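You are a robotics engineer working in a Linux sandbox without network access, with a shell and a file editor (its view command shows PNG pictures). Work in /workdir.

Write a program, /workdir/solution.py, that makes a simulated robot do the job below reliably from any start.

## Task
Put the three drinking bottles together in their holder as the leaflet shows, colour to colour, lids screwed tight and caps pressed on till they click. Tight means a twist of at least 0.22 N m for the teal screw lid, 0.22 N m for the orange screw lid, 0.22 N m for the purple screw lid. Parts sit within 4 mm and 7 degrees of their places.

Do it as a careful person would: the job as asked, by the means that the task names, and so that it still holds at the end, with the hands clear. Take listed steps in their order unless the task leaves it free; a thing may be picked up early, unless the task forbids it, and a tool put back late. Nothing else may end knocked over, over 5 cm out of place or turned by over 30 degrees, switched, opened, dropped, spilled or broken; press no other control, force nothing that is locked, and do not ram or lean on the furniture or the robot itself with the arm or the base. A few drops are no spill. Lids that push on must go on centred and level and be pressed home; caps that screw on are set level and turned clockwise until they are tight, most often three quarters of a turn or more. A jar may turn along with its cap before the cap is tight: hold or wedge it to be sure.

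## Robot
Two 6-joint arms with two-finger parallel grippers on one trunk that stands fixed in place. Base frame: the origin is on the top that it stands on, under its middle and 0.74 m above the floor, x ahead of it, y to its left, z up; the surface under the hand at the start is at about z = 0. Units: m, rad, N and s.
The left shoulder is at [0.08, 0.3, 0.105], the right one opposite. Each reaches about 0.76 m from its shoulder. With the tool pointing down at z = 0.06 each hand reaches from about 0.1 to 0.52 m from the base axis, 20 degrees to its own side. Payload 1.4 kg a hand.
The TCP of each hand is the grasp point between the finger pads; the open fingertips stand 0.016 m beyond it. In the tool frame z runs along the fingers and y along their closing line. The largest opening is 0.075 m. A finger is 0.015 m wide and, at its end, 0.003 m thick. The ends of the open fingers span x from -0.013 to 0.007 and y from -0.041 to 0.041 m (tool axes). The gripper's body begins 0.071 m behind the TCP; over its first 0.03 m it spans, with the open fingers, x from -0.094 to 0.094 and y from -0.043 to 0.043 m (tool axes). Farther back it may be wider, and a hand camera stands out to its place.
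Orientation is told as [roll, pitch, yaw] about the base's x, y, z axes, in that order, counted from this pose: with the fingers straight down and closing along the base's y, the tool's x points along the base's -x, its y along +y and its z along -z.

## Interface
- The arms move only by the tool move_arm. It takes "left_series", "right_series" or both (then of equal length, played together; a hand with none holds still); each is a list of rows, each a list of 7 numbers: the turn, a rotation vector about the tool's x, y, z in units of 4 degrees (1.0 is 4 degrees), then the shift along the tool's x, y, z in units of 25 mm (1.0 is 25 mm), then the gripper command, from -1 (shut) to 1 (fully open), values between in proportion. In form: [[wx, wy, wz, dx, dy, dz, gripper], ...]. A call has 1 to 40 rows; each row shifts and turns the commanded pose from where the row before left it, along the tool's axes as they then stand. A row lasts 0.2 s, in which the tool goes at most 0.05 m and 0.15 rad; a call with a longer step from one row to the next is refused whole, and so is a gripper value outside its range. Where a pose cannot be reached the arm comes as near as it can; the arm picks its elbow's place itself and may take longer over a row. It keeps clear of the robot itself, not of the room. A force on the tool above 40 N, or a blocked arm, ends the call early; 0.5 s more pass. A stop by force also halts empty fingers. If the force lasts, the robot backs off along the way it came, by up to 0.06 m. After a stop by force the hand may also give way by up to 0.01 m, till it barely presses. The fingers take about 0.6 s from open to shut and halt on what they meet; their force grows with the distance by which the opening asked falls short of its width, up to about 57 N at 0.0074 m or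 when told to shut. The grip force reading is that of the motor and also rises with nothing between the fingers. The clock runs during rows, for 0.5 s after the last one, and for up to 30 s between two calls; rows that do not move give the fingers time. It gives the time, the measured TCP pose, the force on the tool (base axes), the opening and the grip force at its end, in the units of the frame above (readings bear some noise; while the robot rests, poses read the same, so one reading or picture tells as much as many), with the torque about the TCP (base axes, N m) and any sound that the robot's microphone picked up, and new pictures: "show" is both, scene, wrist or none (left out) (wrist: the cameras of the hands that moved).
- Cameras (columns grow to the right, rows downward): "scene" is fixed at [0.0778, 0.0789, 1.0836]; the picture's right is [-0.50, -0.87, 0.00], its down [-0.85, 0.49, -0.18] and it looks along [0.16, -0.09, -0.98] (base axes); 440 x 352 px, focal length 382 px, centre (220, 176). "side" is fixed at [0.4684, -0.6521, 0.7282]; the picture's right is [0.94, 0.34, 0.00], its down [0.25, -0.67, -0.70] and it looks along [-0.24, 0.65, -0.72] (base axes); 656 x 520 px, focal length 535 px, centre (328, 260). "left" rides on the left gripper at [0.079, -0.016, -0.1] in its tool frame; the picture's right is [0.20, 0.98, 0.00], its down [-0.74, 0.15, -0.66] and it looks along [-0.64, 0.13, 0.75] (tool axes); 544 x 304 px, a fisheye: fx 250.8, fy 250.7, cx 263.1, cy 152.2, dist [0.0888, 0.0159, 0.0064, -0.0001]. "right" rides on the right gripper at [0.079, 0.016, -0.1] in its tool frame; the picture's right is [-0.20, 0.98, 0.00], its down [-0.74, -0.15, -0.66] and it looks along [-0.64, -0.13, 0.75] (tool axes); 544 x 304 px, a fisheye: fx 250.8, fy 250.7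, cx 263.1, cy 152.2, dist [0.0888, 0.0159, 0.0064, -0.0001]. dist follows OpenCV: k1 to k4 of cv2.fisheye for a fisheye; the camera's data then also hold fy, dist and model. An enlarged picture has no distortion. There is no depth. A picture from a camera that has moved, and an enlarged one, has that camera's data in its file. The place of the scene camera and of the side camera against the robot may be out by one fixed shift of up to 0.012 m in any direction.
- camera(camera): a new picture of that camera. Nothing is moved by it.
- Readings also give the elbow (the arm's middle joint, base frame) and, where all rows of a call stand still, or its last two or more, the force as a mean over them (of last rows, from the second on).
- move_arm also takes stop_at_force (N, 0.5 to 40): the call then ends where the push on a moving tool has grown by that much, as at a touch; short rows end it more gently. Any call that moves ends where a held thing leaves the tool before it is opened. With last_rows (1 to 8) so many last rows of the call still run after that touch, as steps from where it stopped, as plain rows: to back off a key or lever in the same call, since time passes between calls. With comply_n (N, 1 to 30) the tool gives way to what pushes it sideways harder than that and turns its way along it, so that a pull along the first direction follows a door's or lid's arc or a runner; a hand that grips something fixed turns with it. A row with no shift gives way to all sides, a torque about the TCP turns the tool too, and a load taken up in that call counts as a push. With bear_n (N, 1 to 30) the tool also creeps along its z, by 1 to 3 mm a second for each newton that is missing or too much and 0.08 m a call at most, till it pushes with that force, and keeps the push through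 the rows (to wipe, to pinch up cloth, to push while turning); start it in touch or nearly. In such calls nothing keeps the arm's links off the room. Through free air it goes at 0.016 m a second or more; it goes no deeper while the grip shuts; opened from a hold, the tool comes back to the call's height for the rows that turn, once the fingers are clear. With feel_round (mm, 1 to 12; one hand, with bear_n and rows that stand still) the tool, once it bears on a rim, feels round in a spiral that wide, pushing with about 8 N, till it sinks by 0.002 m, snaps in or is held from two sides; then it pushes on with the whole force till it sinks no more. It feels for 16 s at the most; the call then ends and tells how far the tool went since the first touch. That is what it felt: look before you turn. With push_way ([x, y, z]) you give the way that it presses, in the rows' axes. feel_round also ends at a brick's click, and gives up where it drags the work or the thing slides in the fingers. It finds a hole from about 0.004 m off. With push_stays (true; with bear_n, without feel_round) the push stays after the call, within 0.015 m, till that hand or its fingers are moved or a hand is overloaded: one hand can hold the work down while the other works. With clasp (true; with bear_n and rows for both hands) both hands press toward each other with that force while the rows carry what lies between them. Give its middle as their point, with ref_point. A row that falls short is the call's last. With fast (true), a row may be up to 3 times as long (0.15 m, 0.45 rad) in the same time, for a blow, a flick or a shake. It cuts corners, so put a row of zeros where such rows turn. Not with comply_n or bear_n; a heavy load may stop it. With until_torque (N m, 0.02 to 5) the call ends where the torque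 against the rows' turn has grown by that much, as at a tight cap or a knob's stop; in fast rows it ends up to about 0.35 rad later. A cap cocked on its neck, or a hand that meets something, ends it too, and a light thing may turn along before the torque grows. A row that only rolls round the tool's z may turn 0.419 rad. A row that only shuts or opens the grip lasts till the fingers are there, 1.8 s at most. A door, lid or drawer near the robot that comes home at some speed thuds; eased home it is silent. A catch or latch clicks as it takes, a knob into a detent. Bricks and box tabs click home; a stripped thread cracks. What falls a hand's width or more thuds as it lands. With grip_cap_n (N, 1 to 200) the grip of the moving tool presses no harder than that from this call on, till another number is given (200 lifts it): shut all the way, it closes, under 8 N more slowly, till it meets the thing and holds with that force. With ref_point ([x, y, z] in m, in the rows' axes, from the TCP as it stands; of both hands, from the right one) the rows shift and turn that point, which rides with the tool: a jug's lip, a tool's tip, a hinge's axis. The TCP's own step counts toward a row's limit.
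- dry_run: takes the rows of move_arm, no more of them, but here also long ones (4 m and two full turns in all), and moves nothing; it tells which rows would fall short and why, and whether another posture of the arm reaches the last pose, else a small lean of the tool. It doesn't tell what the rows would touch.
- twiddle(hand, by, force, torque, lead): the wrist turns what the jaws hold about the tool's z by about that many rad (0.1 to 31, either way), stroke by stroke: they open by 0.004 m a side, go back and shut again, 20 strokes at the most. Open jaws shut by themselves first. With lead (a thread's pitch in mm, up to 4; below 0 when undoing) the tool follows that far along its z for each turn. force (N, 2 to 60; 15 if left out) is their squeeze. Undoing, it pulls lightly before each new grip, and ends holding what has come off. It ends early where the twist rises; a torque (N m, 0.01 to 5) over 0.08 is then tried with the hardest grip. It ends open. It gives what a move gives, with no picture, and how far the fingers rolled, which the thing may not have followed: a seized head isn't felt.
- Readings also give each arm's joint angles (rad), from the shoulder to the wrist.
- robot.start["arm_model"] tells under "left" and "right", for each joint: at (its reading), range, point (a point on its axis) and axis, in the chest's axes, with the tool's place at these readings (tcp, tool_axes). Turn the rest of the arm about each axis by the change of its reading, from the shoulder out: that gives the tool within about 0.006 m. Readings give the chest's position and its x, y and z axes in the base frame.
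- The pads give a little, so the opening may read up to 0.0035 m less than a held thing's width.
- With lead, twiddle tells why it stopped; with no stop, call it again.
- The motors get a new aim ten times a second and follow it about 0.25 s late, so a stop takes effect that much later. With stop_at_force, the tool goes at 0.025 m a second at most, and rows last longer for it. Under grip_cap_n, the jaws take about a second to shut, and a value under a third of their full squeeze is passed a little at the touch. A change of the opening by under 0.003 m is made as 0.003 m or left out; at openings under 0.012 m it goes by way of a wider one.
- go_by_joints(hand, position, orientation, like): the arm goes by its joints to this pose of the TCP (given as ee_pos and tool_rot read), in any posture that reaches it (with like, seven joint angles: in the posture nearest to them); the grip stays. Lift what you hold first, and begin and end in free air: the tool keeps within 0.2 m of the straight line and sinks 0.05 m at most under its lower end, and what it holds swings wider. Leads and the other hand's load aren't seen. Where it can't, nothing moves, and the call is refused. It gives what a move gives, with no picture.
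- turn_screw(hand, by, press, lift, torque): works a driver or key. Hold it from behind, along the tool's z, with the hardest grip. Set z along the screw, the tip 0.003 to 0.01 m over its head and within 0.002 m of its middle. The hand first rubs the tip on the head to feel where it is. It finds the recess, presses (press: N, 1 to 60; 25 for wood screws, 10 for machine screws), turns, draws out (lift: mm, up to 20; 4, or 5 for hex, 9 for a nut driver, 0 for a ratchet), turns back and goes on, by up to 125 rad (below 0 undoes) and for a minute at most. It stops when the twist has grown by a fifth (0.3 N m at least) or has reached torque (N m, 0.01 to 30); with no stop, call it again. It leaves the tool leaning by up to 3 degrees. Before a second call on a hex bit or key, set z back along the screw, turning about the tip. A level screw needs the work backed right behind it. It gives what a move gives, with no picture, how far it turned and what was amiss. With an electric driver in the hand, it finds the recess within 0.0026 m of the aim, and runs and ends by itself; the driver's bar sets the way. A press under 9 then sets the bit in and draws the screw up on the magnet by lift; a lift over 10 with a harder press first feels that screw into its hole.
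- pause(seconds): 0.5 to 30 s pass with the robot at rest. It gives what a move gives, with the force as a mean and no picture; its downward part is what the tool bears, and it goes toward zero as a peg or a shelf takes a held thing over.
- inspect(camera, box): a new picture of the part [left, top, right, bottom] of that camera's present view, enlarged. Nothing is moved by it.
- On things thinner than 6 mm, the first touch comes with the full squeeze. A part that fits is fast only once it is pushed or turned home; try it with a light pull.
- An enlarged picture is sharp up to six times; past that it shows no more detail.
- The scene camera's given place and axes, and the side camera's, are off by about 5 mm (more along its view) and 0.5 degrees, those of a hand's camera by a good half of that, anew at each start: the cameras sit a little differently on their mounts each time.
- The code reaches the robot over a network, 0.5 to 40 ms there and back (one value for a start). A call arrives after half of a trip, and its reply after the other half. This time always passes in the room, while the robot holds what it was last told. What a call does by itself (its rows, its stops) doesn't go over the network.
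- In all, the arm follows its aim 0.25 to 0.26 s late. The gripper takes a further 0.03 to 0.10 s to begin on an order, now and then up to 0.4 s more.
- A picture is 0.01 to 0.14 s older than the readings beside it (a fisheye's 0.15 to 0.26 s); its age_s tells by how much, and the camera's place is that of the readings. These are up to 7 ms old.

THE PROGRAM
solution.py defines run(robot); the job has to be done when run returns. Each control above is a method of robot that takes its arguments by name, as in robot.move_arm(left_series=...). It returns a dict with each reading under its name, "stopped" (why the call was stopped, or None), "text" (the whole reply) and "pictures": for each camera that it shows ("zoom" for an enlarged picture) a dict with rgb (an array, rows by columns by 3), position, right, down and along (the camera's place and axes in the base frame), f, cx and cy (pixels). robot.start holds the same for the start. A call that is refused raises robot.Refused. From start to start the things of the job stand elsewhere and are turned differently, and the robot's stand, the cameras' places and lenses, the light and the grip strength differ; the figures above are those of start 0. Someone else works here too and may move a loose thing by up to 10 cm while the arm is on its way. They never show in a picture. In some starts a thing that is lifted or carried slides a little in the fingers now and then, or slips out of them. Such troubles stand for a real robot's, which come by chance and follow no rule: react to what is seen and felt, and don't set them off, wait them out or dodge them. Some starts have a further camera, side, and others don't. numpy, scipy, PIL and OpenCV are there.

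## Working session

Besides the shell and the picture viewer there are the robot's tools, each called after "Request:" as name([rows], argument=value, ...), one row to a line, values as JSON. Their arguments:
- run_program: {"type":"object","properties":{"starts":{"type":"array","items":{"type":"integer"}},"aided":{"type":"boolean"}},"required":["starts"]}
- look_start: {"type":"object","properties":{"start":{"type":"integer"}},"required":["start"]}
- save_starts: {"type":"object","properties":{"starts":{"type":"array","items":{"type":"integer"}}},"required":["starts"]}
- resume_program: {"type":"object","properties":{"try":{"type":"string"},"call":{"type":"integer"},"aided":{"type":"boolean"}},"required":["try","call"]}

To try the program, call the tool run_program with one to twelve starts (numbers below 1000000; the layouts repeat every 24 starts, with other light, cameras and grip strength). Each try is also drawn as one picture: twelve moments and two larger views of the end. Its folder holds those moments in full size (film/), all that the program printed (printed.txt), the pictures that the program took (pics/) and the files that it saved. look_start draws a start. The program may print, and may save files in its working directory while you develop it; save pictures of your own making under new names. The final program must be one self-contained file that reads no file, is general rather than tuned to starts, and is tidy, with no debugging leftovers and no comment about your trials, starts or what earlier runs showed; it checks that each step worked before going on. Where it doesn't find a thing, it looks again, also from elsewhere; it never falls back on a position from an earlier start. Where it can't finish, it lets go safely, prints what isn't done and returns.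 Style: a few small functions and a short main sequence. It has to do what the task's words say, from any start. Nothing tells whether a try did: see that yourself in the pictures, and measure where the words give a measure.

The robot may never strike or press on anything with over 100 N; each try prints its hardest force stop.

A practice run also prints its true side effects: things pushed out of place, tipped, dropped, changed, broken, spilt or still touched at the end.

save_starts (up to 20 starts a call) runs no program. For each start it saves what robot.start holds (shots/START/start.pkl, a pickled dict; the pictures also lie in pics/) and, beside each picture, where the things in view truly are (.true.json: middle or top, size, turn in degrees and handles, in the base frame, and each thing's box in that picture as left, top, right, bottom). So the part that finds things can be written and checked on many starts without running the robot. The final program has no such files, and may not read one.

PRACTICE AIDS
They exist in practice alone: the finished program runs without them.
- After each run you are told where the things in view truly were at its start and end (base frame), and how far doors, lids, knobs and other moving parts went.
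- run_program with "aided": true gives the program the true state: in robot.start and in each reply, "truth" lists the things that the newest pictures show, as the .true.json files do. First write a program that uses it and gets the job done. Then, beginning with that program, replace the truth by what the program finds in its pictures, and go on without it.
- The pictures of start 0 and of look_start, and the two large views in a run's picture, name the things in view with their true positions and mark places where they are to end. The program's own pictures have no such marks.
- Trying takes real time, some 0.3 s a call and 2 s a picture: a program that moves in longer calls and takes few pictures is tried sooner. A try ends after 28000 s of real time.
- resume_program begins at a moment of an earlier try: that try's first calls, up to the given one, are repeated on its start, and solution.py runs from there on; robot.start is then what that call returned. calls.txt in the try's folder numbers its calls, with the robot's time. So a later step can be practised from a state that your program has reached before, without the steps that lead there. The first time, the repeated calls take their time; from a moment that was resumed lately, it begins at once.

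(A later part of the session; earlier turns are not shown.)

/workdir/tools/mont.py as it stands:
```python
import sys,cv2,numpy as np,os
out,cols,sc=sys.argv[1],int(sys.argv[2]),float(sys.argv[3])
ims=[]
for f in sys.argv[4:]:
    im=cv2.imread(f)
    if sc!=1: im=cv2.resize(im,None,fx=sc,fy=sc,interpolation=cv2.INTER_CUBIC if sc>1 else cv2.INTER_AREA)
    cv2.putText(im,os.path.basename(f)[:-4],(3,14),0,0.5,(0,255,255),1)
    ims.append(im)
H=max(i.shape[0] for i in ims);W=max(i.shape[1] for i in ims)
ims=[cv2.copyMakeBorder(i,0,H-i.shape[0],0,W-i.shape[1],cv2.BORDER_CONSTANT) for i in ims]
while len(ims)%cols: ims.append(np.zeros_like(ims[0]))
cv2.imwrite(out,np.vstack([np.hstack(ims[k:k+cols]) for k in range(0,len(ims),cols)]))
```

Request:
run_program(starts=[4,13,16,30,36,42,9,17,20,23,28,43], aided=true)

```text
start 4: the program ran to its end; ended at 1473 s after 1154 calls; force stops 0; side effects: none; picture: runs/030_start4/film.png
truly, at the start (base frame, m): teal drinking bottle middle [0.581, 0.463, 0.029], turned -93.0 degrees; white fruit basket middle [0.173, 0.428, 0.037], turned -155.0 degrees; white straw middle [0.456, -0.107, 0.083], turned -89.0 degrees; orange drinking bottle middle [0.477, 0.291, 0.065], turned -101.0 degrees; white fruit basket middle [0.248, 0.398, 0.045], turned 88.0 degrees; white straw middle [0.457, -0.183, 0.083], turned -89.0 degrees; purple drinking bottle middle [0.398, 0.502, 0.065], turned -95.0 degrees; white fruit basket middle [0.255, 0.214, 0.021], turned 1.0 degrees; white straw middle [0.46, -0.259, 0.083], turned -92.0 degrees; teal screw lid middle [0.358, -0.283, 0.026], turned 164.0 degrees; teal dust cap middle [0.245, -0.26, 0.026], turned -167.0 degrees; orange screw lid middle [0.368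, -0.081, 0.026], turned -14.0 degrees; orange dust cap middle [0.214, -0.177, 0.023], turned 117.0 degrees; purple screw lid middle [0.518, -0.224, 0.023], turned 120.0 degrees; purple dust cap middle [0.294, -0.122, 0.026], turned -127.0 degrees; grey straw board middle [0.365, -0.184, 0.027], turned -89.0 degrees
truly, at the end (base frame, m): teal drinking bottle middle [0.351, 0.194, 0.065], turned 95.0 degrees; white fruit basket middle [0.351, 0.194, 0.097], turned -58.0 degrees; white straw middle [0.35, 0.023, 0.093], turned -63.0 degrees; orange drinking bottle middle [0.35, 0.109, 0.065], turned 61.0 degrees; white fruit basket middle [0.351, 0.109, 0.097], turned -163.0 degrees; white straw middle [0.351, 0.109, 0.093], turned -63.0 degrees; purple drinking bottle middle [0.35, 0.023, 0.065], turned 77.0 degrees; white fruit basket middle [0.351, 0.023, 0.097], turned -128.0 degrees; white straw middle [0.351, 0.194, 0.093], turned -80.0 degrees; teal screw lid middle [0.351, 0.194, 0.128], turned 33.0 degrees; teal dust cap middle [0.351, 0.194, 0.158], turned -107.0 degrees; orange screw lid middle [0.35, 0.109, 0.128], turned 175.0 degrees; orange dust cap middle [0.35, 0.109, 0.158], turned -173.0 degrees; purple screw lid middle [0.35, 0.023, 0.128], turned 22.0 degrees; purple dust cap middle [0.35, 0.023, 0.158], turned -107.0 degrees; yellow tube plug middle [0.197, -0.562, 0.008], turned -90.0 degrees
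All three bottles are put together.

start 13: the program ran to its end; ended at 1276 s after 1013 calls; force stops 0; side effects: none; picture: runs/030_start13/film.png
truly, at the start (base frame, m): teal drinking bottle middle [0.419, 0.403, 0.065], turned -89.0 degrees; white fruit basket middle [0.234, 0.358, 0.045], turned 118.0 degrees; white straw middle [0.461, -0.111, 0.083], turned -87.0 degrees; orange drinking bottle middle [0.452, 0.291, 0.065], turned 18.0 degrees; white fruit basket middle [0.23, 0.439, 0.045], turned -88.0 degrees; white straw middle [0.465, -0.187, 0.083], turned -87.0 degrees; purple drinking bottle middle [0.584, 0.405, 0.029], turned -98.0 degrees; white fruit basket middle [0.227, 0.266, 0.037], turned 67.0 degrees; white straw middle [0.468, -0.263, 0.083], turned -87.0 degrees; teal screw lid middle [0.381, -0.267, 0.026], turned -87.0 degrees; teal dust cap middle [0.298, -0.123, 0.026], turned -155.0 degrees; orange screw lid middle [0.397, -0.107, 0.026], turned 26.0 degrees; orange dust cap middle [0.248, -0.281, 0.026], turned -157.0 degrees; purple screw lid middle [0.378, -0.191, 0.026], turned -87.0 degrees; purple dust cap middle [0.156, -0.107, 0.018], turned 174.0 degrees; grey straw board middle [0.373, -0.191, 0.027], turned -87.0 degrees
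truly, at the end (base frame, m): teal drinking bottle middle [0.35, 0.195, 0.065], turned -1.0 degrees; white fruit basket middle [0.35, 0.108, 0.097], turned -179.0 degrees; orange drinking bottle middle [0.35, 0.109, 0.065], turned 133.0 degrees; white fruit basket middle [0.35, 0.023, 0.097], turned 20.0 degrees; purple drinking bottle middle [0.35, 0.023, 0.065], turned 56.0 degrees; white fruit basket middle [0.351, 0.194, 0.097], turned -177.0 degrees; teal screw lid middle [0.35, 0.195, 0.128], turned 52.0 degrees; teal dust cap middle [0.35, 0.195, 0.158], turned -114.0 degrees; orange screw lid middle [0.35, 0.109, 0.128], turned 147.0 degrees; orange dust cap middle [0.35, 0.109, 0.158], turned -65.0 degrees; purple screw lid middle [0.35, 0.023, 0.128], turned 146.0 degrees; purple dust cap middle [0.35, 0.023, 0.158], turned -151.0 degrees; yellow tube middle [0.085, -0.602, 0.004]; yellow tube plug middle [0.197, -0.562, 0.008], turned -90.0 degrees; yellow tube plug middle [0.197, -0.642, 0.008], turned -90.0 degrees; grey bottle board middle [0.359, 0.402, 0.025], turned -89.0 degrees
All three bottles are put together.

start 16: the program did not end by itself; ended at 1226 s after 951 calls; force stops 0; side effects: none; picture: runs/030_start16/film.png
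truly, at the start (base frame, m): teal drinking bottle middle [0.382, 0.502, 0.065], turned 2.0 degrees; white fruit basket middle [0.169, 0.456, 0.037], turned 72.0 degrees; white straw middle [0.47, 0.01, 0.083], turned -88.0 degrees; orange drinking bottle middle [0.483, 0.401, 0.065], turned -23.0 degrees; white fruit basket middle [0.189, 0.611, 0.037], turned 82.0 degrees; white straw middle [0.473, -0.066, 0.083], turned -88.0 degrees; purple drinking bottle middle [0.401, 0.69, 0.029], turned -4.0 degrees; white fruit basket middle [0.595, 0.542, 0.021], turned -93.0 degrees; white straw middle [0.475, -0.142, 0.083], turned -88.0 degrees; teal screw lid middle [0.405, -0.175, 0.026], turned -78.0 degrees; teal dust cap middle [0.173, -0.044, 0.018], turned -60.0 degrees; orange screw lid middle [0.407, 0.014, 0.026], turned 174.0 degrees; orange dust cap middle [0.113, -0.141, 0.018], turned 24.0 degrees; purple screw lid middle [0.386, -0.069, 0.026], turned -88.0 degrees; purple dust cap middle [0.27, -0.094, 0.026], turned -68.0 degrees; grey bottle board middle [0.368, 0.498, 0.025], turned -90.0 degrees
truly, at the end (base frame, m): teal drinking bottle middle [0.35, 0.295, 0.065], turned -176.0 degrees; white fruit basket middle [0.35, 0.295, 0.097], turned -160.0 degrees; white straw middle [0.35, 0.208, 0.093], turned -52.0 degrees; orange drinking bottle middle [0.35, 0.209, 0.065], turned 144.0 degrees; white fruit basket middle [0.349, 0.123, 0.097], turned -142.0 degrees; white straw middle [0.35, 0.123, 0.093], turned -61.0 degrees; purple drinking bottle middle [0.35, 0.123, 0.065], turned 172.0 degrees; white fruit basket middle [0.35, 0.209, 0.097], turned 109.0 degrees; white straw middle [0.35, 0.295, 0.093], turned -52.0 degrees; teal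 screw lid middle [0.35, 0.295, 0.128], turned -168.0 degrees; teal dust cap middle [0.173, -0.044, 0.018], turned -60.0 degrees; orange screw lid middle [0.35, 0.209, 0.128], turned 18.0 degrees; orange dust cap middle [0.113, -0.141, 0.018], turned 24.0 degrees; purple screw lid middle [0.35, 0.123, 0.128], turned 131.0 degrees; purple dust cap middle [0.27, -0.095, 0.026], turned -68.0 degrees; yellow tube middle [0.085, -0.502, 0.004]

start 30: the program ran to its end; ended at 1404 s after 1051 calls; force stops 0; side effects: none; picture: runs/030_start30/film.png
truly, at the start (base frame, m): teal drinking bottle middle [0.499, 0.262, 0.065], turned -54.0 degrees; white fruit basket middle [0.261, 0.268, 0.045], turned -114.0 degrees; white straw middle [0.46, -0.306, 0.083], turned -90.0 degrees; orange drinking bottle middle [0.481, 0.101, 0.065], turned -142.0 degrees; white fruit basket middle [0.191, 0.18, 0.037], turned 79.0 degrees; white straw middle [0.46, -0.382, 0.083], turned -90.0 degrees; purple drinking bottle middle [0.384, 0.296, 0.065], turned 161.0 degrees; white fruit basket middle [0.351, 0.118, 0.045], turned -71.0 degrees; white straw middle [0.46, -0.458, 0.083], turned -90.0 degrees; teal screw lid middle [0.373, -0.458, 0.026], turned -90.0 degrees; teal dust cap middle [0.166, -0.381, 0.018], turned 70.0 degrees; orange screw lid middle [0.246, -0.273, 0.024], turned -161.0 degrees; orange dust cap middle [0.155, -0.515, 0.018], turned 167.0 degrees; purple screw lid middle [0.373, -0.382, 0.026], turned -90.0 degrees; purple dust cap middle [0.245, -0.439, 0.026], turned -119.0 degrees; grey bottle board middle [0.368, 0.198, 0.025], turned -90.0 degrees
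truly, at the end (base frame, m): teal drinking bottle middle [0.351, -0.006, 0.065], turned 111.0 degrees; white fruit basket middle [0.351, -0.005, 0.097], turned 74.0 degrees; white straw middle [0.351, -0.092, 0.093], turned -49.0 degrees; orange drinking bottle middle [0.351, -0.092, 0.065], turned 6.0 degrees; white fruit basket middle [0.35, -0.178, 0.097], turned -84.0 degrees; white straw middle [0.35, -0.177, 0.093], turned -27.0 degrees; purple drinking bottle middle [0.35, -0.178, 0.065], turned -85.0 degrees; white fruit basket middle [0.351, -0.092, 0.097], turned 82.0 degrees; white straw middle [0.352, -0.006, 0.093], turned -27.0 degrees; teal screw lid middle [0.351, -0.006, 0.128], turned -144.0 degrees; teal dust cap middle [0.351, -0.006, 0.158], turned -130.0 degrees; orange screw lid middle [0.351, -0.092, 0.128], turned 22.0 degrees; orange dust cap middle [0.351, -0.092, 0.158], turned -84.0 degrees; purple screw lid middle [0.35, -0.178, 0.128], turned 119.0 degrees; purple dust cap middle [0.35, -0.178, 0.158], turned -56.0 degrees; grey straw board middle [0.368, -0.382, 0.027], turned -90.0 degrees
Trouble: the basket or a thing beside it does not show where it was.
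All three bottles are put together.

start 36: the program ran to its end; ended at 1270 s after 966 calls; force stops 0; side effects: none; picture: runs/030_start36/film.png
truly, at the start (base frame, m): teal drinking bottle middle [0.428, 0.198, 0.065], turned -90.0 degrees; white fruit basket middle [0.175, 0.176, 0.037], turned 90.0 degrees; white straw middle [0.472, -0.308, 0.083], turned -91.0 degrees; orange drinking bottle middle [0.483, 0.124, 0.065], turned 86.0 degrees; white fruit basket middle [0.262, 0.285, 0.045], turned 81.0 degrees; white straw middle [0.47, -0.384, 0.083], turned -91.0 degrees; purple drinking bottle middle [0.381, 0.297, 0.065], turned 81.0 degrees; white fruit basket middle [0.505, 0.276, 0.045], turned 22.0 degrees; white straw middle [0.469, -0.46, 0.083], turned -91.0 degrees; teal screw lid middle [0.484, -0.255, 0.023], turned -99.0 degrees; teal dust cap middle [0.292, -0.457, 0.026], turned -91.0 degrees; orange screw lid middle [0.327, -0.3, 0.026], turned 8.0 degrees; orange dust cap middle [0.149, -0.44, 0.018], turned 71.0 degrees; purple screw lid middle [0.362, -0.386, 0.026], turned 4.0 degrees; purple dust cap middle [0.232, -0.361, 0.024], turned -122.0 degrees; grey bottle board middle [0.368, 0.198, 0.025], turned -90.0 degrees
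truly, at the end (base frame, m): teal drinking bottle middle [0.35, -0.006, 0.065], turned 99.0 degrees; white fruit basket middle [0.35, -0.093, 0.097], turned -140.0 degrees; orange drinking bottle middle [0.351, -0.093, 0.065], turned -127.0 degrees; white fruit basket middle [0.35, -0.178, 0.097], turned -142.0 degrees; purple drinking bottle middle [0.349, -0.178, 0.065], turned 172.0 degrees; white fruit basket middle [0.35, -0.005, 0.097], turned -157.0 degrees; white straw middle [0.349, -0.177, 0.093], turned -20.0 degrees; teal screw lid middle [0.35, -0.006, 0.128], turned 108.0 degrees; teal dust cap middle [0.35, -0.006, 0.158], turned -12.0 degrees; orange screw lid middle [0.351, -0.093, 0.128], turned -147.0 degrees; orange dust cap middle [0.351, -0.093, 0.158], turned -158.0 degrees; purple screw lid middle [0.349, -0.178, 0.128], turned -155.0 degrees; purple dust cap middle [0.349, -0.178, 0.158], turned -3.0 degrees; grey straw board middle [0.378, -0.383, 0.027], turned -91.0 degrees; yellow tube plug middle [0.197, -0.762, 0.008], turned -90.0 degrees; yellow tube middle [0.085, -0.802, 0.004]
All three bottles are put together.

start 42: the program ran to its end; ended at 2003 s after 1421 calls; force stops 0; side effects: none; picture: runs/030_start42/film.png
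truly, at the start (base frame, m): teal drinking bottle middle [0.395, 0.379, 0.065], turned -8.0 degrees; white fruit basket middle [0.27, 0.528, 0.037], turned -36.0 degrees; white straw middle [0.46, -0.152, 0.083], turned -89.0 degrees; orange drinking bottle middle [0.484, 0.25, 0.065], turned -156.0 degrees; white fruit basket middle [0.232, 0.309, 0.045], turned -133.0 degrees; white straw middle [0.461, -0.228, 0.083], turned -89.0 degrees; purple drinking bottle middle [0.404, 0.552, 0.029], turned -171.0 degrees; white fruit basket middle [0.335, 0.236, 0.045], turned 169.0 degrees; white straw middle [0.462, -0.305, 0.083], turned -91.0 degrees; teal screw lid middle [0.354, -0.316, 0.026], turned 112.0 degrees; teal dust cap middle [0.298, -0.241, 0.026], turned -171.0 degrees; orange screw lid middle [0.405, -0.147, 0.026], turned 81.0 degrees; orange dust cap middle [0.231, -0.391, 0.018], turned -15.0 degrees; purple screw lid middle [0.374, -0.229, 0.026], turned -89.0 degrees; purple dust cap middle [0.185, -0.167, 0.018], turned -95.0 degrees; grey bottle board middle [0.368, 0.348, 0.025], turned -90.0 degrees
truly, at the end (base frame, m): teal drinking bottle middle [0.349, 0.145, 0.065], turned -38.0 degrees; white fruit basket middle [0.35, 0.145, 0.097], turned 99.0 degrees; white straw middle [0.35, -0.028, 0.093], turned -62.0 degrees; orange drinking bottle middle [0.349, 0.059, 0.065], turned 37.0 degrees; white fruit basket middle [0.35, 0.059, 0.097], turned 45.0 degrees; white straw middle [0.35, 0.06, 0.093], turned -48.0 degrees; purple drinking bottle middle [0.35, -0.028, 0.065], turned -39.0 degrees; white fruit basket middle [0.35, -0.028, 0.097], turned -9.0 degrees; white straw middle [0.35, 0.146, 0.093], turned -12.0 degrees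; teal screw lid middle [0.349, 0.145, 0.128], turned 14.0 degrees; teal dust cap middle [0.349, 0.145, 0.158], turned -85.0 degrees; orange screw lid middle [0.349, 0.059, 0.128], turned -64.0 degrees; orange dust cap middle [0.349, 0.059, 0.158], turned 93.0 degrees; purple screw lid middle [0.35, -0.028, 0.128], turned 151.0 degrees; purple dust cap middle [0.35, -0.028, 0.158], turned -69.0 degrees; yellow tube plug middle [0.197, -0.612, 0.008], turned -90.0 degrees
Trouble: the left arm did not get there: stopped in row 4 (left hand): the held thing left the tool; the commanded pose is now the measured one.
Trouble: the orange bottle or a thing beside it does not show where it was.
Trouble: the orange bottle or a thing beside it does not show where it was.
All three bottles are put together.

start 9: the program ran to its end; ended at 1244 s after 965 calls; force stops 0; side effects: none; picture: runs/030_start9/film.png
truly, at the start (base frame, m): teal drinking bottle middle [0.496, 0.413, 0.065], turned -97.0 degrees; white fruit basket middle [0.166, 0.374, 0.037], turned 80.0 degrees; white straw middle [0.46, -0.106, 0.083], turned -90.0 degrees; orange drinking bottle middle [0.428, 0.322, 0.065], turned -90.0 degrees; white fruit basket middle [0.226, 0.561, 0.037], turned -179.0 degrees; white straw middle [0.46, -0.182, 0.083], turned -90.0 degrees; purple drinking bottle middle [0.435, 0.493, 0.065], turned 5.0 degrees; white fruit basket middle [0.356, 0.449, 0.045], turned 57.0 degrees; white straw middle [0.46, -0.26, 0.083], turned -90.0 degrees; teal screw lid middle [0.344, -0.29, 0.026], turned 1.0 degrees; teal dust cap middle [0.278, -0.219, 0.026], turned -136.0 degrees; orange screw lid middle [0.398, -0.092, 0.026], turned 56.0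 degrees; orange dust cap middle [0.294, -0.141, 0.026], turned -154.0 degrees; purple screw lid middle [0.373, -0.182, 0.026], turned -90.0 degrees; purple dust cap middle [0.223, -0.289, 0.023], turned -93.0 degrees; grey straw board middle [0.368, -0.182, 0.027], turned -90.0 degrees
truly, at the end (base frame, m): teal drinking bottle middle [0.351, 0.195, 0.065], turned -1.0 degrees; white fruit basket middle [0.35, 0.109, 0.097], turned 172.0 degrees; white straw middle [0.351, 0.023, 0.093], turned -87.0 degrees; orange drinking bottle middle [0.35, 0.109, 0.065], turned 73.0 degrees; white fruit basket middle [0.351, 0.195, 0.097], turned -126.0 degrees; purple drinking bottle middle [0.351, 0.023, 0.065], turned 140.0 degrees; white fruit basket middle [0.35, 0.023, 0.097], turned -176.0 degrees; white straw middle [0.351, 0.195, 0.093], turned -71.0 degrees; teal screw lid middle [0.351, 0.195, 0.128], turned -160.0 degrees; teal dust cap middle [0.351, 0.195, 0.158], turned -87.0 degrees; orange screw lid middle [0.35, 0.109, 0.128], turned -69.0 degrees; orange dust cap middle [0.35, 0.109, 0.158], turned -127.0 degrees; purple screw lid middle [0.351, 0.023, 0.128], turned 118.0 degrees; purple dust cap middle [0.351, 0.023, 0.158], turned 37.0 degrees; yellow tube plug middle [0.197, -0.562, 0.008], turned -90.0 degrees; yellow tube middle [0.085, -0.602, 0.004]
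All three bottles are put together.

start 17: the program ran to its end; ended at 1402 s after 1070 calls; force stops 0; side effects: none; picture: runs/030_start17/film.png
truly, at the start (base frame, m): teal drinking bottle middle [0.369, 0.267, 0.065], turned -74.0 degrees; white fruit basket middle [0.254, 0.208, 0.045], turned -101.0 degrees; white straw middle [0.46, -0.303, 0.083], turned -90.0 degrees; orange drinking bottle middle [0.469, 0.104, 0.065], turned -4.0 degrees; white fruit basket middle [0.249, 0.277, 0.045], turned 74.0 degrees; white straw middle [0.46, -0.379, 0.083], turned -90.0 degrees; purple drinking bottle middle [0.455, 0.288, 0.065], turned -5.0 degrees; white fruit basket middle [0.309, 0.115, 0.045], turned -92.0 degrees; white straw middle [0.46, -0.455, 0.083], turned -90.0 degrees; teal screw lid middle [0.342, -0.475, 0.026], turned -71.0 degrees; teal dust cap middle [0.204, -0.32, 0.018], turned 107.0 degrees; orange screw lid middle [0.518, -0.452, 0.024], turned -18.0 degrees; orange dust cap middle [0.212, -0.455, 0.022], turned -106.0 degrees; purple screw lid middle [0.373, -0.379, 0.026], turned -90.0 degrees; purple dust cap middle [0.236, -0.389, 0.026], turned -124.0 degrees; grey bottle board middle [0.373, 0.189, 0.025], turned -92.0 degrees
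truly, at the end (base frame, m): teal drinking bottle middle [0.35, -0.006, 0.065], turned 76.0 degrees; white fruit basket middle [0.35, -0.092, 0.097], turned 63.0 degrees; white straw middle [0.35, -0.092, 0.093], turned -41.0 degrees; orange drinking bottle middle [0.35, -0.092, 0.065], turned 169.0 degrees; white fruit basket middle [0.35, -0.006, 0.097], turned -131.0 degrees; white straw middle [0.35, -0.005, 0.093], turned -3.0 degrees; purple drinking bottle middle [0.349, -0.178, 0.065], turned 150.0 degrees; white fruit basket middle [0.349, -0.178, 0.097], turned 99.0 degrees; white straw middle [0.349, -0.178, 0.093], turned -41.0 degrees; teal screw lid middle [0.35, -0.006, 0.128], turned -179.0 degrees; teal dust cap middle [0.35, -0.006, 0.158], turned 96.0 degrees; orange screw lid middle [0.35, -0.092, 0.128], turned -139.0 degrees; orange dust cap middle [0.35, -0.092, 0.158], turned 8.0 degrees; purple screw lid middle [0.349, -0.178, 0.128], turned 154.0 degrees; purple dust cap middle [0.349, -0.178, 0.158], turned -45.0 degrees; grey straw board middle [0.368, -0.379, 0.027], turned -90.0 degrees
All three bottles are put together.

start 20: the program did not end by itself; ended at 1107 s after 849 calls; force stops 0; side effects: none; picture: runs/030_start20/film.png
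truly, at the start (base frame, m): teal drinking bottle middle [0.367, 0.492, 0.065], turned -77.0 degrees; white fruit basket middle [0.213, 0.504, 0.037], turned 11.0 degrees; white straw middle [0.46, -0.106, 0.083], turned -90.0 degrees; orange drinking bottle middle [0.453, 0.301, 0.065], turned -153.0 degrees; white fruit basket middle [0.241, 0.368, 0.045], turned -62.0 degrees; white straw middle [0.46, -0.182, 0.083], turned -90.0 degrees; purple drinking bottle middle [0.484, 0.505, 0.065], turned 161.0 degrees; white fruit basket middle [0.243, 0.295, 0.045], turned -72.0 degrees; white straw middle [0.46, -0.258, 0.083], turned -89.0 degrees; teal screw lid middle [0.373, -0.258, 0.026], turned -90.0 degrees; teal dust cap middle [0.158, -0.177, 0.018], turned 134.0 degrees; orange screw lid middle [0.395, -0.084, 0.026], turned 148.0 degrees; orange dust cap middle [0.234, -0.3, 0.023], turned -117.0 degrees; purple screw lid middle [0.373, -0.182, 0.026], turned -90.0 degrees; purple dust cap middle [0.221, -0.146, 0.024], turned 123.0 degrees; grey bottle board middle [0.368, 0.398, 0.025], turned -90.0 degrees
truly, at the end (base frame, m): teal drinking bottle middle [0.351, 0.195, 0.065], turned 12.0 degrees; white fruit basket middle [0.35, 0.023, 0.097], turned 112.0 degrees; white straw middle [0.35, 0.023, 0.093], turned -64.0 degrees; orange drinking bottle middle [0.35, 0.109, 0.065], turned 180.0 degrees; white fruit basket middle [0.35, 0.109, 0.097], turned -114.0 degrees; white straw middle [0.35, 0.11, 0.093], turned -40.0 degrees; purple drinking bottle middle [0.35, 0.023, 0.065], turned -48.0 degrees; white fruit basket middle [0.351, 0.195, 0.097], turned 51.0 degrees; white straw middle [0.351, 0.195, 0.093], turned -25.0 degrees;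 teal screw lid middle [0.351, 0.195, 0.128], turned 72.0 degrees; teal dust cap middle [0.158, -0.177, 0.018], turned 134.0 degrees; orange screw lid middle [0.35, 0.109, 0.128], turned -152.0 degrees; orange dust cap middle [0.234, -0.3, 0.023], turned -117.0 degrees; purple screw lid middle [0.35, 0.023, 0.128], turned 128.0 degrees; purple dust cap middle [0.221, -0.146, 0.024], turned 123.0 degrees; yellow tube plug middle [0.197, -0.562, 0.008], turned -90.0 degrees

start 23: the program did not end by itself; ended at 1039 s after 750 calls; force stops 0; side effects: none; picture: runs/030_start23/film.png
truly, at the start (base frame, m): teal drinking bottle middle [0.493, 0.281, 0.065], turned 140.0 degrees; white fruit basket middle [0.174, 0.34, 0.037], turned -80.0 degrees; white straw middle [0.46, -0.213, 0.083], turned -89.0 degrees; orange drinking bottle middle [0.39, 0.195, 0.065], turned 170.0 degrees; white fruit basket middle [0.306, 0.298, 0.045], turned -90.0 degrees; white straw middle [0.461, -0.289, 0.083], turned -89.0 degrees; purple drinking bottle middle [0.385, 0.332, 0.065], turned 160.0 degrees; white fruit basket middle [0.259, 0.213, 0.045], turned 33.0 degrees; white straw middle [0.461, -0.367, 0.083], turned -87.0 degrees; teal screw lid middle [0.354, -0.384, 0.026], turned -50.0 degrees; teal dust cap middle [0.22, -0.277, 0.023], turned -57.0 degrees; orange screw lid middle [0.397, -0.248, 0.026], turned 139.0 degrees; orange dust cap middle [0.224, -0.376, 0.024], turned -136.0 degrees; purple screw lid middle [0.518, -0.309, 0.024], turned 94.0 degrees; purple dust cap middle [0.283, -0.215, 0.026], turned -89.0 degrees; grey bottle board middle [0.368, 0.298, 0.025], turned -90.0 degrees
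truly, at the end (base frame, m): teal drinking bottle middle [0.349, 0.094, 0.065], turned -31.0 degrees; white fruit basket middle [0.349, 0.008, 0.097], turned 57.0 degrees; white straw middle [0.42, -0.19, 0.083], turned -85.0 degrees; orange drinking bottle middle [0.349, 0.008, 0.065], turned -111.0 degrees; white fruit basket middle [0.35, 0.094, 0.097], turned 113.0 degrees; white straw middle [0.426, -0.266, 0.083], turned -83.0 degrees; purple drinking bottle middle [0.349, -0.079, 0.065], turned -34.0 degrees; white fruit basket middle [0.349, -0.078, 0.097], turned -149.0 degrees; white straw middle [0.432, -0.341, 0.083], turned -83.0 degrees; teal screw lid middle [0.349, 0.094, 0.128], turned -125.0 degrees; teal dust cap middle [0.186, -0.271, 0.024], turned -51.0 degrees; orange screw lid middle [0.349, 0.008, 0.128], turned -91.0 degrees; orange dust cap middle [0.195, -0.369, 0.024], turned -132.0 degrees; purple screw lid middle [0.349, -0.079, 0.128], turned -18.0 degrees; purple dust cap middle [0.244, -0.204, 0.026], turned -86.0 degrees; yellow tube plug middle [0.197, -0.662, 0.008], turned -90.0 degrees
Trouble: the basket or a thing beside it does not show where it was.

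start 28: the program ran to its end; ended at 1440 s after 1091 calls; force stops 0; side effects: none; picture: runs/030_start28/film.png
truly, at the start (base frame, m): teal drinking bottle middle [0.581, 0.463, 0.029], turned -93.0 degrees; white fruit basket middle [0.173, 0.428, 0.037], turned -155.0 degrees; white straw middle [0.457, -0.109, 0.083], turned -89.0 degrees; orange drinking bottle middle [0.477, 0.291, 0.065], turned -101.0 degrees; white fruit basket middle [0.248, 0.398, 0.045], turned 88.0 degrees; white straw middle [0.458, -0.185, 0.083], turned -90.0 degrees; purple drinking bottle middle [0.398, 0.502, 0.065], turned -95.0 degrees; white fruit basket middle [0.255, 0.214, 0.021], turned 1.0 degrees; white straw middle [0.459, -0.261, 0.083], turned -92.0 degrees; teal screw lid middle [0.358, -0.285, 0.026], turned 164.0 degrees; teal dust cap middle [0.246, -0.261, 0.026], turned -167.0 degrees; orange screw lid middle [0.37, -0.083, 0.026], turned -14.0 degrees; orange dust cap middle [0.214, -0.177, 0.023], turned 117.0 degrees; purple screw lid middle [0.519, -0.226, 0.023], turned 121.0 degrees; purple dust cap middle [0.296, -0.124, 0.026], turned -127.0 degrees; grey straw board middle [0.366, -0.186, 0.027], turned -90.0 degrees
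truly, at the end (base frame, m): teal drinking bottle middle [0.351, 0.195, 0.065], turned 137.0 degrees; white fruit basket middle [0.351, 0.195, 0.097], turned -59.0 degrees; white straw middle [0.35, 0.023, 0.093], turned -49.0 degrees; orange drinking bottle middle [0.351, 0.109, 0.065], turned 71.0 degrees; white fruit basket middle [0.351, 0.108, 0.097], turned -155.0 degrees; white straw middle [0.351, 0.194, 0.093], turned -67.0 degrees; purple drinking bottle middle [0.35, 0.023, 0.065], turned 92.0 degrees; white fruit basket middle [0.35, 0.023, 0.097], turned -132.0 degrees; white straw middle [0.351, 0.109, 0.093], turned -80.0 degrees; teal screw lid middle [0.351, 0.195, 0.128], turned 34.0 degrees; teal dust cap middle [0.351, 0.195, 0.158], turned -111.0 degrees; orange screw lid middle [0.351, 0.109, 0.128], turned -175.0 degrees; orange dust cap middle [0.351, 0.109, 0.158], turned -177.0 degrees; purple screw lid middle [0.35, 0.023, 0.128], turned 60.0 degrees; purple dust cap middle [0.35, 0.023, 0.158], turned -108.0 degrees; yellow tube plug middle [0.197, -0.562, 0.008], turned -90.0 degrees
Trouble: the basket does not show in the fingers.
All three bottles are put together.

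start 43: the program ran to its end; ended at 1854 s after 1261 calls; force stops 0; side effects: none; picture: runs/030_start43/film.png
truly, at the start (base frame, m): teal drinking bottle middle [0.378, 0.398, 0.065], turned -90.0 degrees; white fruit basket middle [0.237, 0.56, 0.037], turned 169.0 degrees; white straw middle [0.41, -0.106, 0.083], turned -90.0 degrees; orange drinking bottle middle [0.336, 0.301, 0.065], turned -106.0 degrees; white fruit basket middle [0.125, 0.42, 0.037], turned 76.0 degrees; white straw middle [0.41, -0.182, 0.083], turned -90.0 degrees; purple drinking bottle middle [0.403, 0.604, 0.029], turned 4.0 degrees; white fruit basket middle [0.52, 0.386, 0.022], turned 51.0 degrees; white straw middle [0.41, -0.258, 0.083], turned -90.0 degrees; teal screw lid middle [0.277, -0.308, 0.024], turned -76.0 degrees; teal dust cap middle [0.217, -0.185, 0.026], turned 153.0 degrees; orange screw lid middle [0.323, -0.106, 0.026], turned -90.0 degrees; orange dust cap middle [0.003, -0.178, 0.018], turned 89.0 degrees; purple screw lid middle [0.323, -0.182, 0.026], turned -90.0 degrees; purple dust cap middle [0.245, -0.121, 0.026], turned -170.0 degrees; grey straw board middle [0.318, -0.182, 0.027], turned -90.0 degrees
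truly, at the end (base frame, m): teal drinking bottle middle [0.301, 0.193, 0.065], turned 104.0 degrees; white fruit basket middle [0.3, 0.108, 0.097], turned -74.0 degrees; white straw middle [0.299, 0.021, 0.093], turned -65.0 degrees; orange drinking bottle middle [0.299, 0.108, 0.065], turned 70.0 degrees; white straw middle [0.3, 0.108, 0.093], turned -48.0 degrees; purple drinking bottle middle [0.299, 0.021, 0.065], turned 133.0 degrees; white fruit basket middle [0.299, 0.021, 0.097], turned -4.0 degrees; white straw middle [0.301, 0.193, 0.093], turned -27.0 degrees; teal screw lid middle [0.301, 0.193, 0.128], turned -129.0 degrees; teal dust cap middle [0.301, 0.193, 0.158], turned -159.0 degrees; orange screw lid middle [0.299, 0.108, 0.128], turned 154.0 degrees; orange dust cap middle [0.299, 0.108, 0.158], turned -9.0 degrees; purple screw lid middle [0.299, 0.021, 0.128], turned 131.0 degrees; purple dust cap middle [0.299, 0.021, 0.158], turned -151.0 degrees; yellow tube plug middle [0.147, -0.562, 0.008], turned -90.0 degrees; yellow tube middle [0.035, -0.602, 0.004]
Trouble: the left arm did not get there: stopped in row 4 (left hand): the held thing left the tool; the commanded pose is now the measured one.
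All three bottles are put together.
```

```bash
cd /workdir; for s in 16 20 23; do echo == $s; ls runs/030_start$s | head -40 | tr '\n' ' '; cat runs/030_start$s/printed.txt | tail -20; tail -5 runs/030_start$s/notes.txt | cut -c1-300; tail -3 runs/030_start$s/calls.txt | cut -c1-300; ls -la --time-style=full-iso runs/030_start$s/notes.txt; done; free -m; dmesg 2>/dev/null | tail
```

```text
== 16
calls.txt ck_basket_200.pkl ck_basket_245.pkl ck_basket_292.pkl ck_basket_324.pkl ck_bottle_118.pkl ck_bottle_146.pkl ck_bottle_2.pkl ck_bottle_68.pkl ck_cap_941.pkl ck_lid_373.pkl ck_lid_416.pkl ck_lid_493.pkl ck_lid_538.pkl ck_lid_619.pkl ck_lid_666.pkl ck_straw_749.pkl ck_straw_805.pkl ck_straw_868.pkl film film.png notes.txt ov pics printed.txt solution.py [940] confirm straw True [0.5282 0.1156 0.0766] [('white straw', [0.35, 0.208, 0.093], -52.0, 0), ('white straw', [0.35, 0.123, 0.093], -61.0, 0), ('white straw', [0.35, 0.295, 0.093], -52.0, 0)]
[941]   move right 31 err [-1.2 -1.5 -6.5] [ 0.7  0.  -0.1] F [-0.9, 0.0, -1.7] T [0.0, 0.0, 0.02] w 0.0275  
[941] checkpoint cap_941
[942]   move right 1 err [-0.1 -0.3 -0.9] [ 0.1  0.1 -0. ] F [-0.4, -0.6, -0.6] T [-0.01, -0.05, 0.02] w 0.0275  
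[951]   see scene H:78 tB:88 oB:83 pB:69 tL:60 oL:60 pL:63 S:69 S:70 S:68 tC:71 oC:73 pC:75 U:67 U:64 U:63 V:55 V:53 V:56
949 1226.0 s inspect
950 1226.0 s inspect
951 1226.1 s inspect
-rw-r--r-- 1 agent agent 73282 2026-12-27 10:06:18.408830359 +0000 runs/030_start16/notes.txt
== 20
calls.txt ck_basket_153.pkl ck_basket_202.pkl ck_basket_255.pkl ck_bottle_107.pkl ck_bottle_2.pkl ck_bottle_59.pkl ck_cap_840.pkl ck_lid_302.pkl ck_lid_343.pkl ck_lid_424.pkl ck_lid_472.pkl ck_lid_554.pkl ck_lid_595.pkl ck_straw_672.pkl ck_straw_728.pkl ck_straw_787.pkl film film.png notes.txt ov pics printed.txt solution.py [839]   see scene H:67 tB:80 tL:69 S:81 U:66
[839] confirm straw True [0.4405 0.0844 0.0694] [('white straw', [0.35, 0.023, 0.093], -64.0, 0), ('white straw', [0.35, 0.11, 0.093], -40.0, 0), ('white straw', [0.351, 0.195, 0.093], -25.0, 0)]
[840]   move right 30 err [ 0.  -2.9  3.5] [ 0.   0.1 -0.1] F [1.1, 0.6, -1.2] T [-0.02, 0.0, 0.01] w 0.0276  
[840] checkpoint cap_840
[849]   see scene H:82 tB:69 oB:77 pB:58 tL:65 oL:65 pL:68 S:73 S:68 S:71 tC:71 oC:83 pC:76 U:70 U:72 U:72 V:54 V:55 V:53
847 1106.6 s inspect
848 1106.7 s inspect
849 1106.7 s inspect
-rw-r--r-- 1 agent agent 65488 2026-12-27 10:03:05.320823302 +0000 runs/030_start20/notes.txt
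== 23
calls.txt ck_basket_177.pkl ck_basket_223.pkl ck_basket_269.pkl ck_basket_291.pkl ck_bottle_120.pkl ck_bottle_2.pkl ck_bottle_73.pkl ck_lid_339.pkl ck_lid_387.pkl ck_lid_473.pkl ck_lid_518.pkl ck_lid_597.pkl ck_lid_652.pkl ck_straw_740.pkl film film.png notes.txt ov pics printed.txt solution.py Trouble: the basket or a thing beside it does not show where it was.
[739] confirm purple lid True [ 0.4157 -0.653   0.1056] [('teal screw lid', [0.349, 0.094, 0.128], -125.0, 0), ('orange screw lid', [0.349, 0.008, 0.128], -91.0, 0), ('purple screw lid', [0.349, -0.079, 0.128], -18.0, 0)]
[740]   move right 18 err [ 2.9 -2.   0.4] [0.1 0.1 0.3] F [-1.7, -0.6, 2.4] T [0.05, 0.01, 0.03] w 0.0714  
[740] checkpoint straw_740
[741]   move right 1 err [-0.3  0.1 -0.2] [-0.3  0.  -0.2] F [-0.5, 0.4, 0.4] T [-0.01, -0.03, 0.03] w 0.0714  
[750]   see scene H:74 tB:73 oB:82 pB:69 tL:64 oL:62 pL:66 S!:12 S!:12 S!:11 tC:80 oC:77 pC:77 U:67 U:66 U:70
748 1038.4 s inspect
749 1038.5 s inspect
750 1038.5 s inspect
-rw-r--r-- 1 agent agent 56168 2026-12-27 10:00:19.468817240 +0000 runs/030_start23/notes.txt
               total        used        free      shared  buff/cache   available
Mem:            3984         398        2750          13        1088        3585
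Swap:              0           0           0
```

```bash
cd /workdir; sed -n 544,612p runs/030_start23/notes.txt | cut -c1-230
```

```text
[597] checkpoint lid_597
[598]   move left 25 err [ 0.9 -0.9  1.8] [ 0.2  0.2 -0.1] F [-1.7, 1.5, 3.3] T [-0.03, 0.02, -0.12] w 0.0714  
[607]   see scene H:74 tB:78 oB:83 pB:67 K:59 tL:65 oL:61 pL:55 S:68 S:66 S:68 tC:73 oC:77 pC:84 U:66 U:66 U:70
[607] plan purple lid 0.32069458725552924 right [ 0.4484 -0.2211 -0.866   0.      0.      0.028 ] [ 0.2508 -0.001   0.968   0.5141 -0.3089  0.0042]
[609]   move right 20 err [ 2.  -2.2  3. ] [ 0.2 -0.5 -0.7] F [-1.9, 0.3, -1.5] T [0.03, 0.01, 0.0] w 0.0714  
[610]   see hand pL:64
[611]   see scene pL:63 S:65 S:67 S:63
[612]   move right 2 err [-1.7 -1.  -0. ] [ 0.4  0.1 -0.1] F [-6.3, -0.2, -0.9] T [0.06, 0.03, 0.01] w 0.0714  
[613]   see hand pL:66
[614]   see scene pL:57 S:63 S:40 S:63
[615]   move right 2 err [-0.5  0.5 -1.5] [-0.5  0.3  0.1] F [-9.5, -0.4, -2.2] T [0.06, -0.05, 0.02] w 0.0714  
[616] width 0.0542 55.5
[617]   move right 4 err [-0.6 -0.6 -4.2] [-0.   0.2 -0.1] F [-0.3, 0.9, -0.9] T [0.01, -0.02, -0.01] w 0.0542  
[618]   move right 11 err [-0.6 -3.  -1.4] [-0.3  0.4  0.2] F [-0.2, 0.0, -0.2] T [0.01, 0.01, 0.01] w 0.0539  
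[619]   see hand oB:91 pB:71 K:57 tL:79 oL:76 pL:77
[620]   see scene H:59 pB:89 oL:56
[621]   move right 2 err [-0.6  0.1  1.8] [ 0.5 -0.6  0.1] F [-0.8, 0.2, -0.4] T [0.0, 0.02, -0.04] w 0.0539  
[622]   see hand H:65 oB:86 pB:72 K:65 tL:83 oL:77 pL:80
[623]   see scene H:55 pB:91 oL:62
[623] line up [ 0.1682 33.6667  0.6955]
[624]   move right 1 err [0.8 0.7 2.1] [-0.3  0.1 -0.1] F [-0.4, -0.3, 0.1] T [-0.03, 0.0, 0.03] w 0.0539  
[625]   move right 1 err [ 0.8 -0.  -2.7] [-0.3  0.4 -0. ] F [-3.4, -2.0, -3.4] T [-0.08, 0.03, -0.04] w 0.0539  
[626]   move right 1 err [-0.5  1.2 -0.1] [0.1 0.  0.2] F [3.5, 1.4, 2.7] T [-0.08, 0.05, 0.04] w 0.0539  
[627]   move right 1 err [-0.8 -0.4 -0.6] [ 0.1  0.1 -0.1] F [1.2, 0.3, 0.4] T [0.01, 0.02, 0.01] w 0.0539  
[628]   move right 1 err [-0.8 -0.3  0.1] [0.  0.1 0.1] F [0.2, 0.5, -1.1] T [0.02, 0.0, 0.02] w 0.0539  
[629]   see hand H:77 oB:87 pB:78 oL:78 pL:81
[630]   see scene H:58 pB:87 oL:65
[630] line up [ 1.0623 17.3992  0.1333]
[631]   move right 1 err [0.5 0.  2. ] [-0.  -0.7 -0.2] F [1.4, 1.2, -0.1] T [0.03, 0.03, -0.03] w 0.0539  
[632]   move right 1 err [ 0.1 -0.1  1.1] [ 0.3 -0.1  0. ] F [-2.4, -1.3, -1.9] T [0.03, -0.04, -0.03] w 0.0539  
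[633]   see hand H:68 oB:86 pB:71 K:62 oL:78 pL:80
[634]   see scene H:55 pB:87 oL:62
[634] line up [ 0.8748 20.8086  0.3469]
[635]   move right 1 err [-0.5  0.3 -0.9] [-0.2  0.3 -0. ] F [-1.1, 0.1, -0.8] T [0.03, -0.01, -0.02] w 0.0539  
[636]   move right 1 err [ 0.8  0.5 -0.5] [ 0.1 -0.1  0.1] F [-0.2, 0.8, 1.5] T [0.01, 0.0, -0.01] w 0.0539  
[637]   move right 1 err [-0.6 -0.5 -0.4] [-0.1  0.2  0. ] F [-0.9, -0.3, -1.1] T [0.0, -0.03, -0.02] w 0.0539  
[638]   move right 1 err [0.7 0.3 1. ] [ 0.1 -0.1 -0.1] F [-1.1, 0.4, 0.5] T [-0.02, 0.05, 0.01] w 0.0539  
[639]   move right 1 err [-0.3  0.2 -1.4] [-0.1  0.1  0.1] F [1.3, 1.2, 0.0] T [0.0, -0.03, 0.03] w 0.0539  
[640]   see hand H:75 oB:87 pB:79 oL:79 pL:81
[641]   see scene H:59 pB:88 oL:63
[641] line up [ 0.1821 16.1198  0.1136]
[642]   move right 1 err [-0.2 -0.4 -0.1] [-0.1  0.1  0. ] F [0.4, 1.5, 0.7] T [0.0, 0.04, 0.0] w 0.0539  
[643]   move right 1 err [ 0.4  0.2 -0. ] [-0. -0.  0.] F [0.7, 1.5, 0.7] T [0.0, 0.01, 0.0] w 0.0539  
[644]   move right 1 err [-0.   0.3  0.7] [ 0.1 -0.1 -0. ] F [0.9, 1.7, 0.2] T [-0.02, 0.01, -0.01] w 0.0539  
[645]   see hand H:75 oB:89 pB:88 oL:78 pL:80
[646]   see scene H:59 oL:62
[646] trial [0.1532 8.8753 0.0853] [('teal screw lid', [0.349, 0.094, 0.128], -125.0, 0), ('orange screw lid', [0.349, 0.008, 0.128], -91.0, 0), ('purple screw lid', [0.349, -0.079, 0.138], 128.0, 0)]
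[647]   move right 1 err [-0.8 -1.   5.8] [ 0.3 -0.4 -0. ] F [3.8, 3.6, 5.2] T [-0.23, 0.23, -0.04] w 0.0539 push 
[648]   move right 1 err [-1.   0.8  0.2] [ 0.  -0.2  0.1] F [-2.9, -3.5, -3.2] T [0.04, 0.01, 0.05] w 0.0539 push 
[650]   move right 4 err [ 0.5 -0.1 -1.9] [ 0.2 -0.2 -0. ] F [-0.2, 0.6, -0.9] T [0.03, -0.04, 0.0] w 0.0711  
[651]   see hand pB:79 pL:76
[652]   see scene H:67 oL:58
[652] confirm purple lid True [0.0574 8.9342 0.3855] [('teal screw lid', [0.349, 0.094, 0.128], -125.0, 0), ('orange screw lid', [0.349, 0.008, 0.128], -91.0, 0), ('purple screw lid', [0.349, -0.079, 0.138], 128.0, 0)]
[652] checkpoint lid_652
[653]   move right 17 err [-0.7 -0.6  3.6] [-0.1 -0.   0.4] F [0.9, 0.1, 1.4] T [-0.04, 0.03, 0.02] w 0.0711  
[662]   see scene H:74 tB:73 oB:81 pB:63 tL:65 oL:63 pL:65 S!:10 S!:10 S!:10 U:66 U:66 U:70
[663]   see scene tC:none
[664]   move right 1 err [-0.1  0.9  0. ] [ 0.  -0.1 -0.4] F [-0.5, -1.2, 0.6] T [0.06, 0.0, -0.01] w 0.0711  
[665]   move left 23 err [ 2.2  0.1 -0. ] [-0.3 -0.2  0.3] F [0.1, -1.0, 0.1] T [0.01, 0.0, 0.01] w 0.0714  
[666]   see hand tC:86
[667]   see scene tC:89
[668]   move left 21 err [ 1.4 -0.7  0.6] [ 0.1 -0.2 -0.5] F [1.2, -0.3, 1.1] T [-0.02, -0.04, -0.01] w 0.0714  
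[669]   see hand U:62 U:49
[670]   move left 16 err [ 3.3 -0.5  0.6] [0.2 0.1 0.7] F [0.2, -0.5, -0.2] T [0.05, -0.01, -0.05] w 0.0714  
[671]   see hand tC:73
[671]   found pC[ 0.245 -0.207  0.026]z0.98 oC[ 0.195 -0.366  0.028]z0.92 lost missing
[672]   see scene tC:88 pC:68
[673]   move left 26 err [2.6 1.6 0.1] [ 0.1 -0.  -0.3] F [1.7, 0.8, -0.3] T [0.02, -0.01, 0.02] w 0.0714  
[673] stroke right 16 [-0.0224  0.3413 -0.9397]
```

View /workdir/runs/030_start23/film.png

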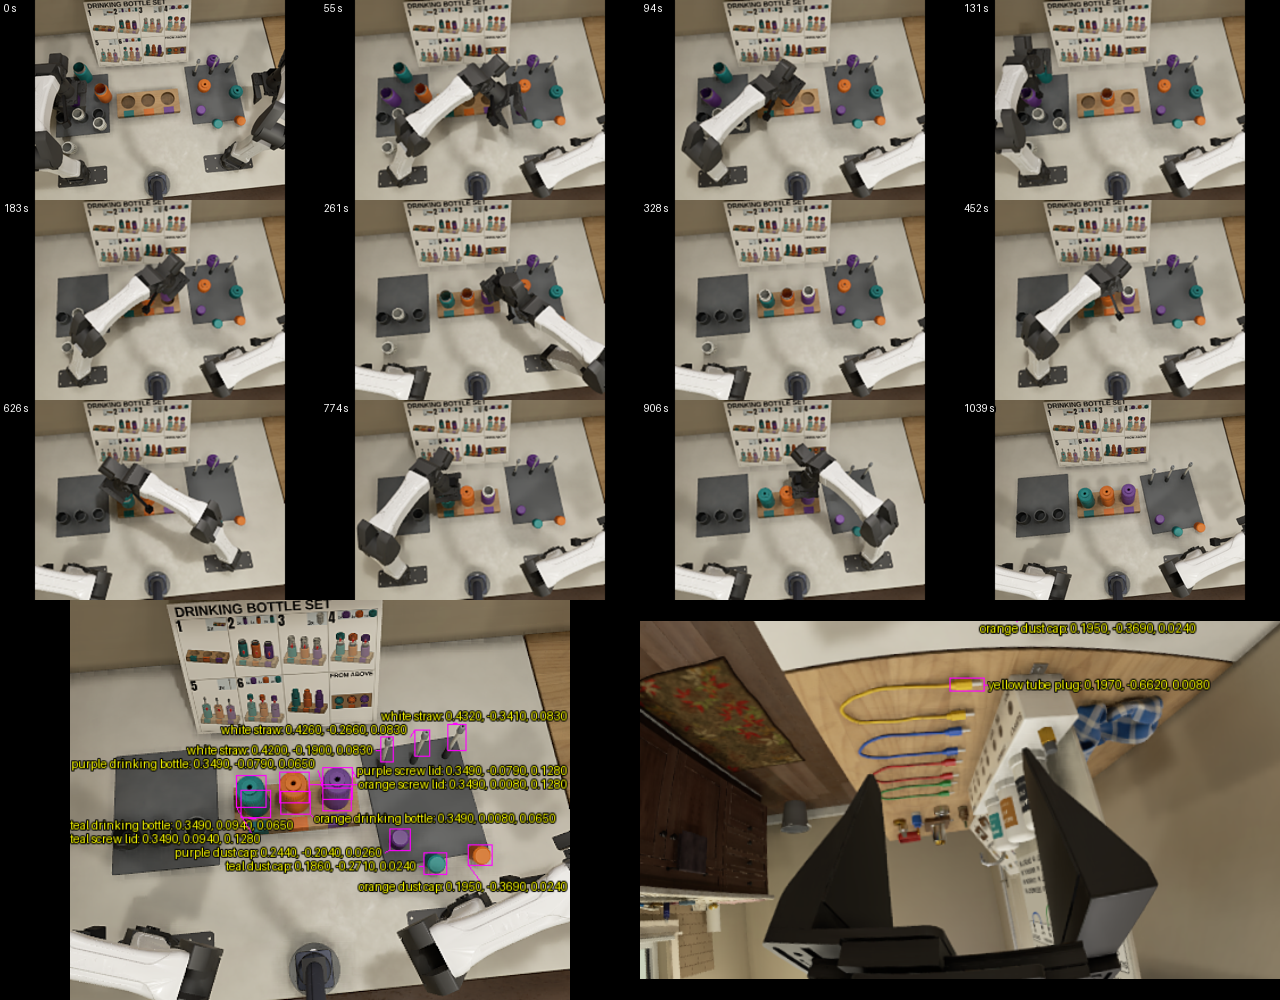

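```bash
cd /workdir; ls runs/030_start23/pics | tail -200 | sed -n 1,12p; python tools/mont.py view/m.png 3 1.0 runs/030_start23/ov/061{0,1,3,4}.jpg runs/030_start23/ov/0619.jpg runs/030_start23/ov/0620.jpg; sed -n 600,625p runs/030_start23/calls.txt
```

```text
440_zoom.json
440_zoom.png
442_zoom.json
442_zoom.png
443_zoom.json
443_zoom.png
517_zoom.json
517_zoom.png
518_zoom.json
518_zoom.png
520_zoom.json
520_zoom.png
600 795.8 s inspect
601 795.9 s inspect
602 795.9 s inspect
603 796.0 s inspect
604 796.0 s inspect
605 796.0 s inspect
606 796.1 s inspect
607 796.1 s inspect
608 799.3 s move_arm
609 804.8 s move_arm
610 804.8 s inspect
611 805.4 s inspect
612 806.8 s move_arm
613 806.9 s inspect
614 807.1 s inspect
615 808.6 s move_arm
616 810.0 s move_arm
617 811.6 s move_arm
618 815.0 s move_arm
619 815.1 s inspect
620 815.7 s inspect
621 817.1 s move_arm
622 817.1 s inspect
623 817.8 s inspect
624 819.0 s move_arm
625 819.9 s move_arm
```

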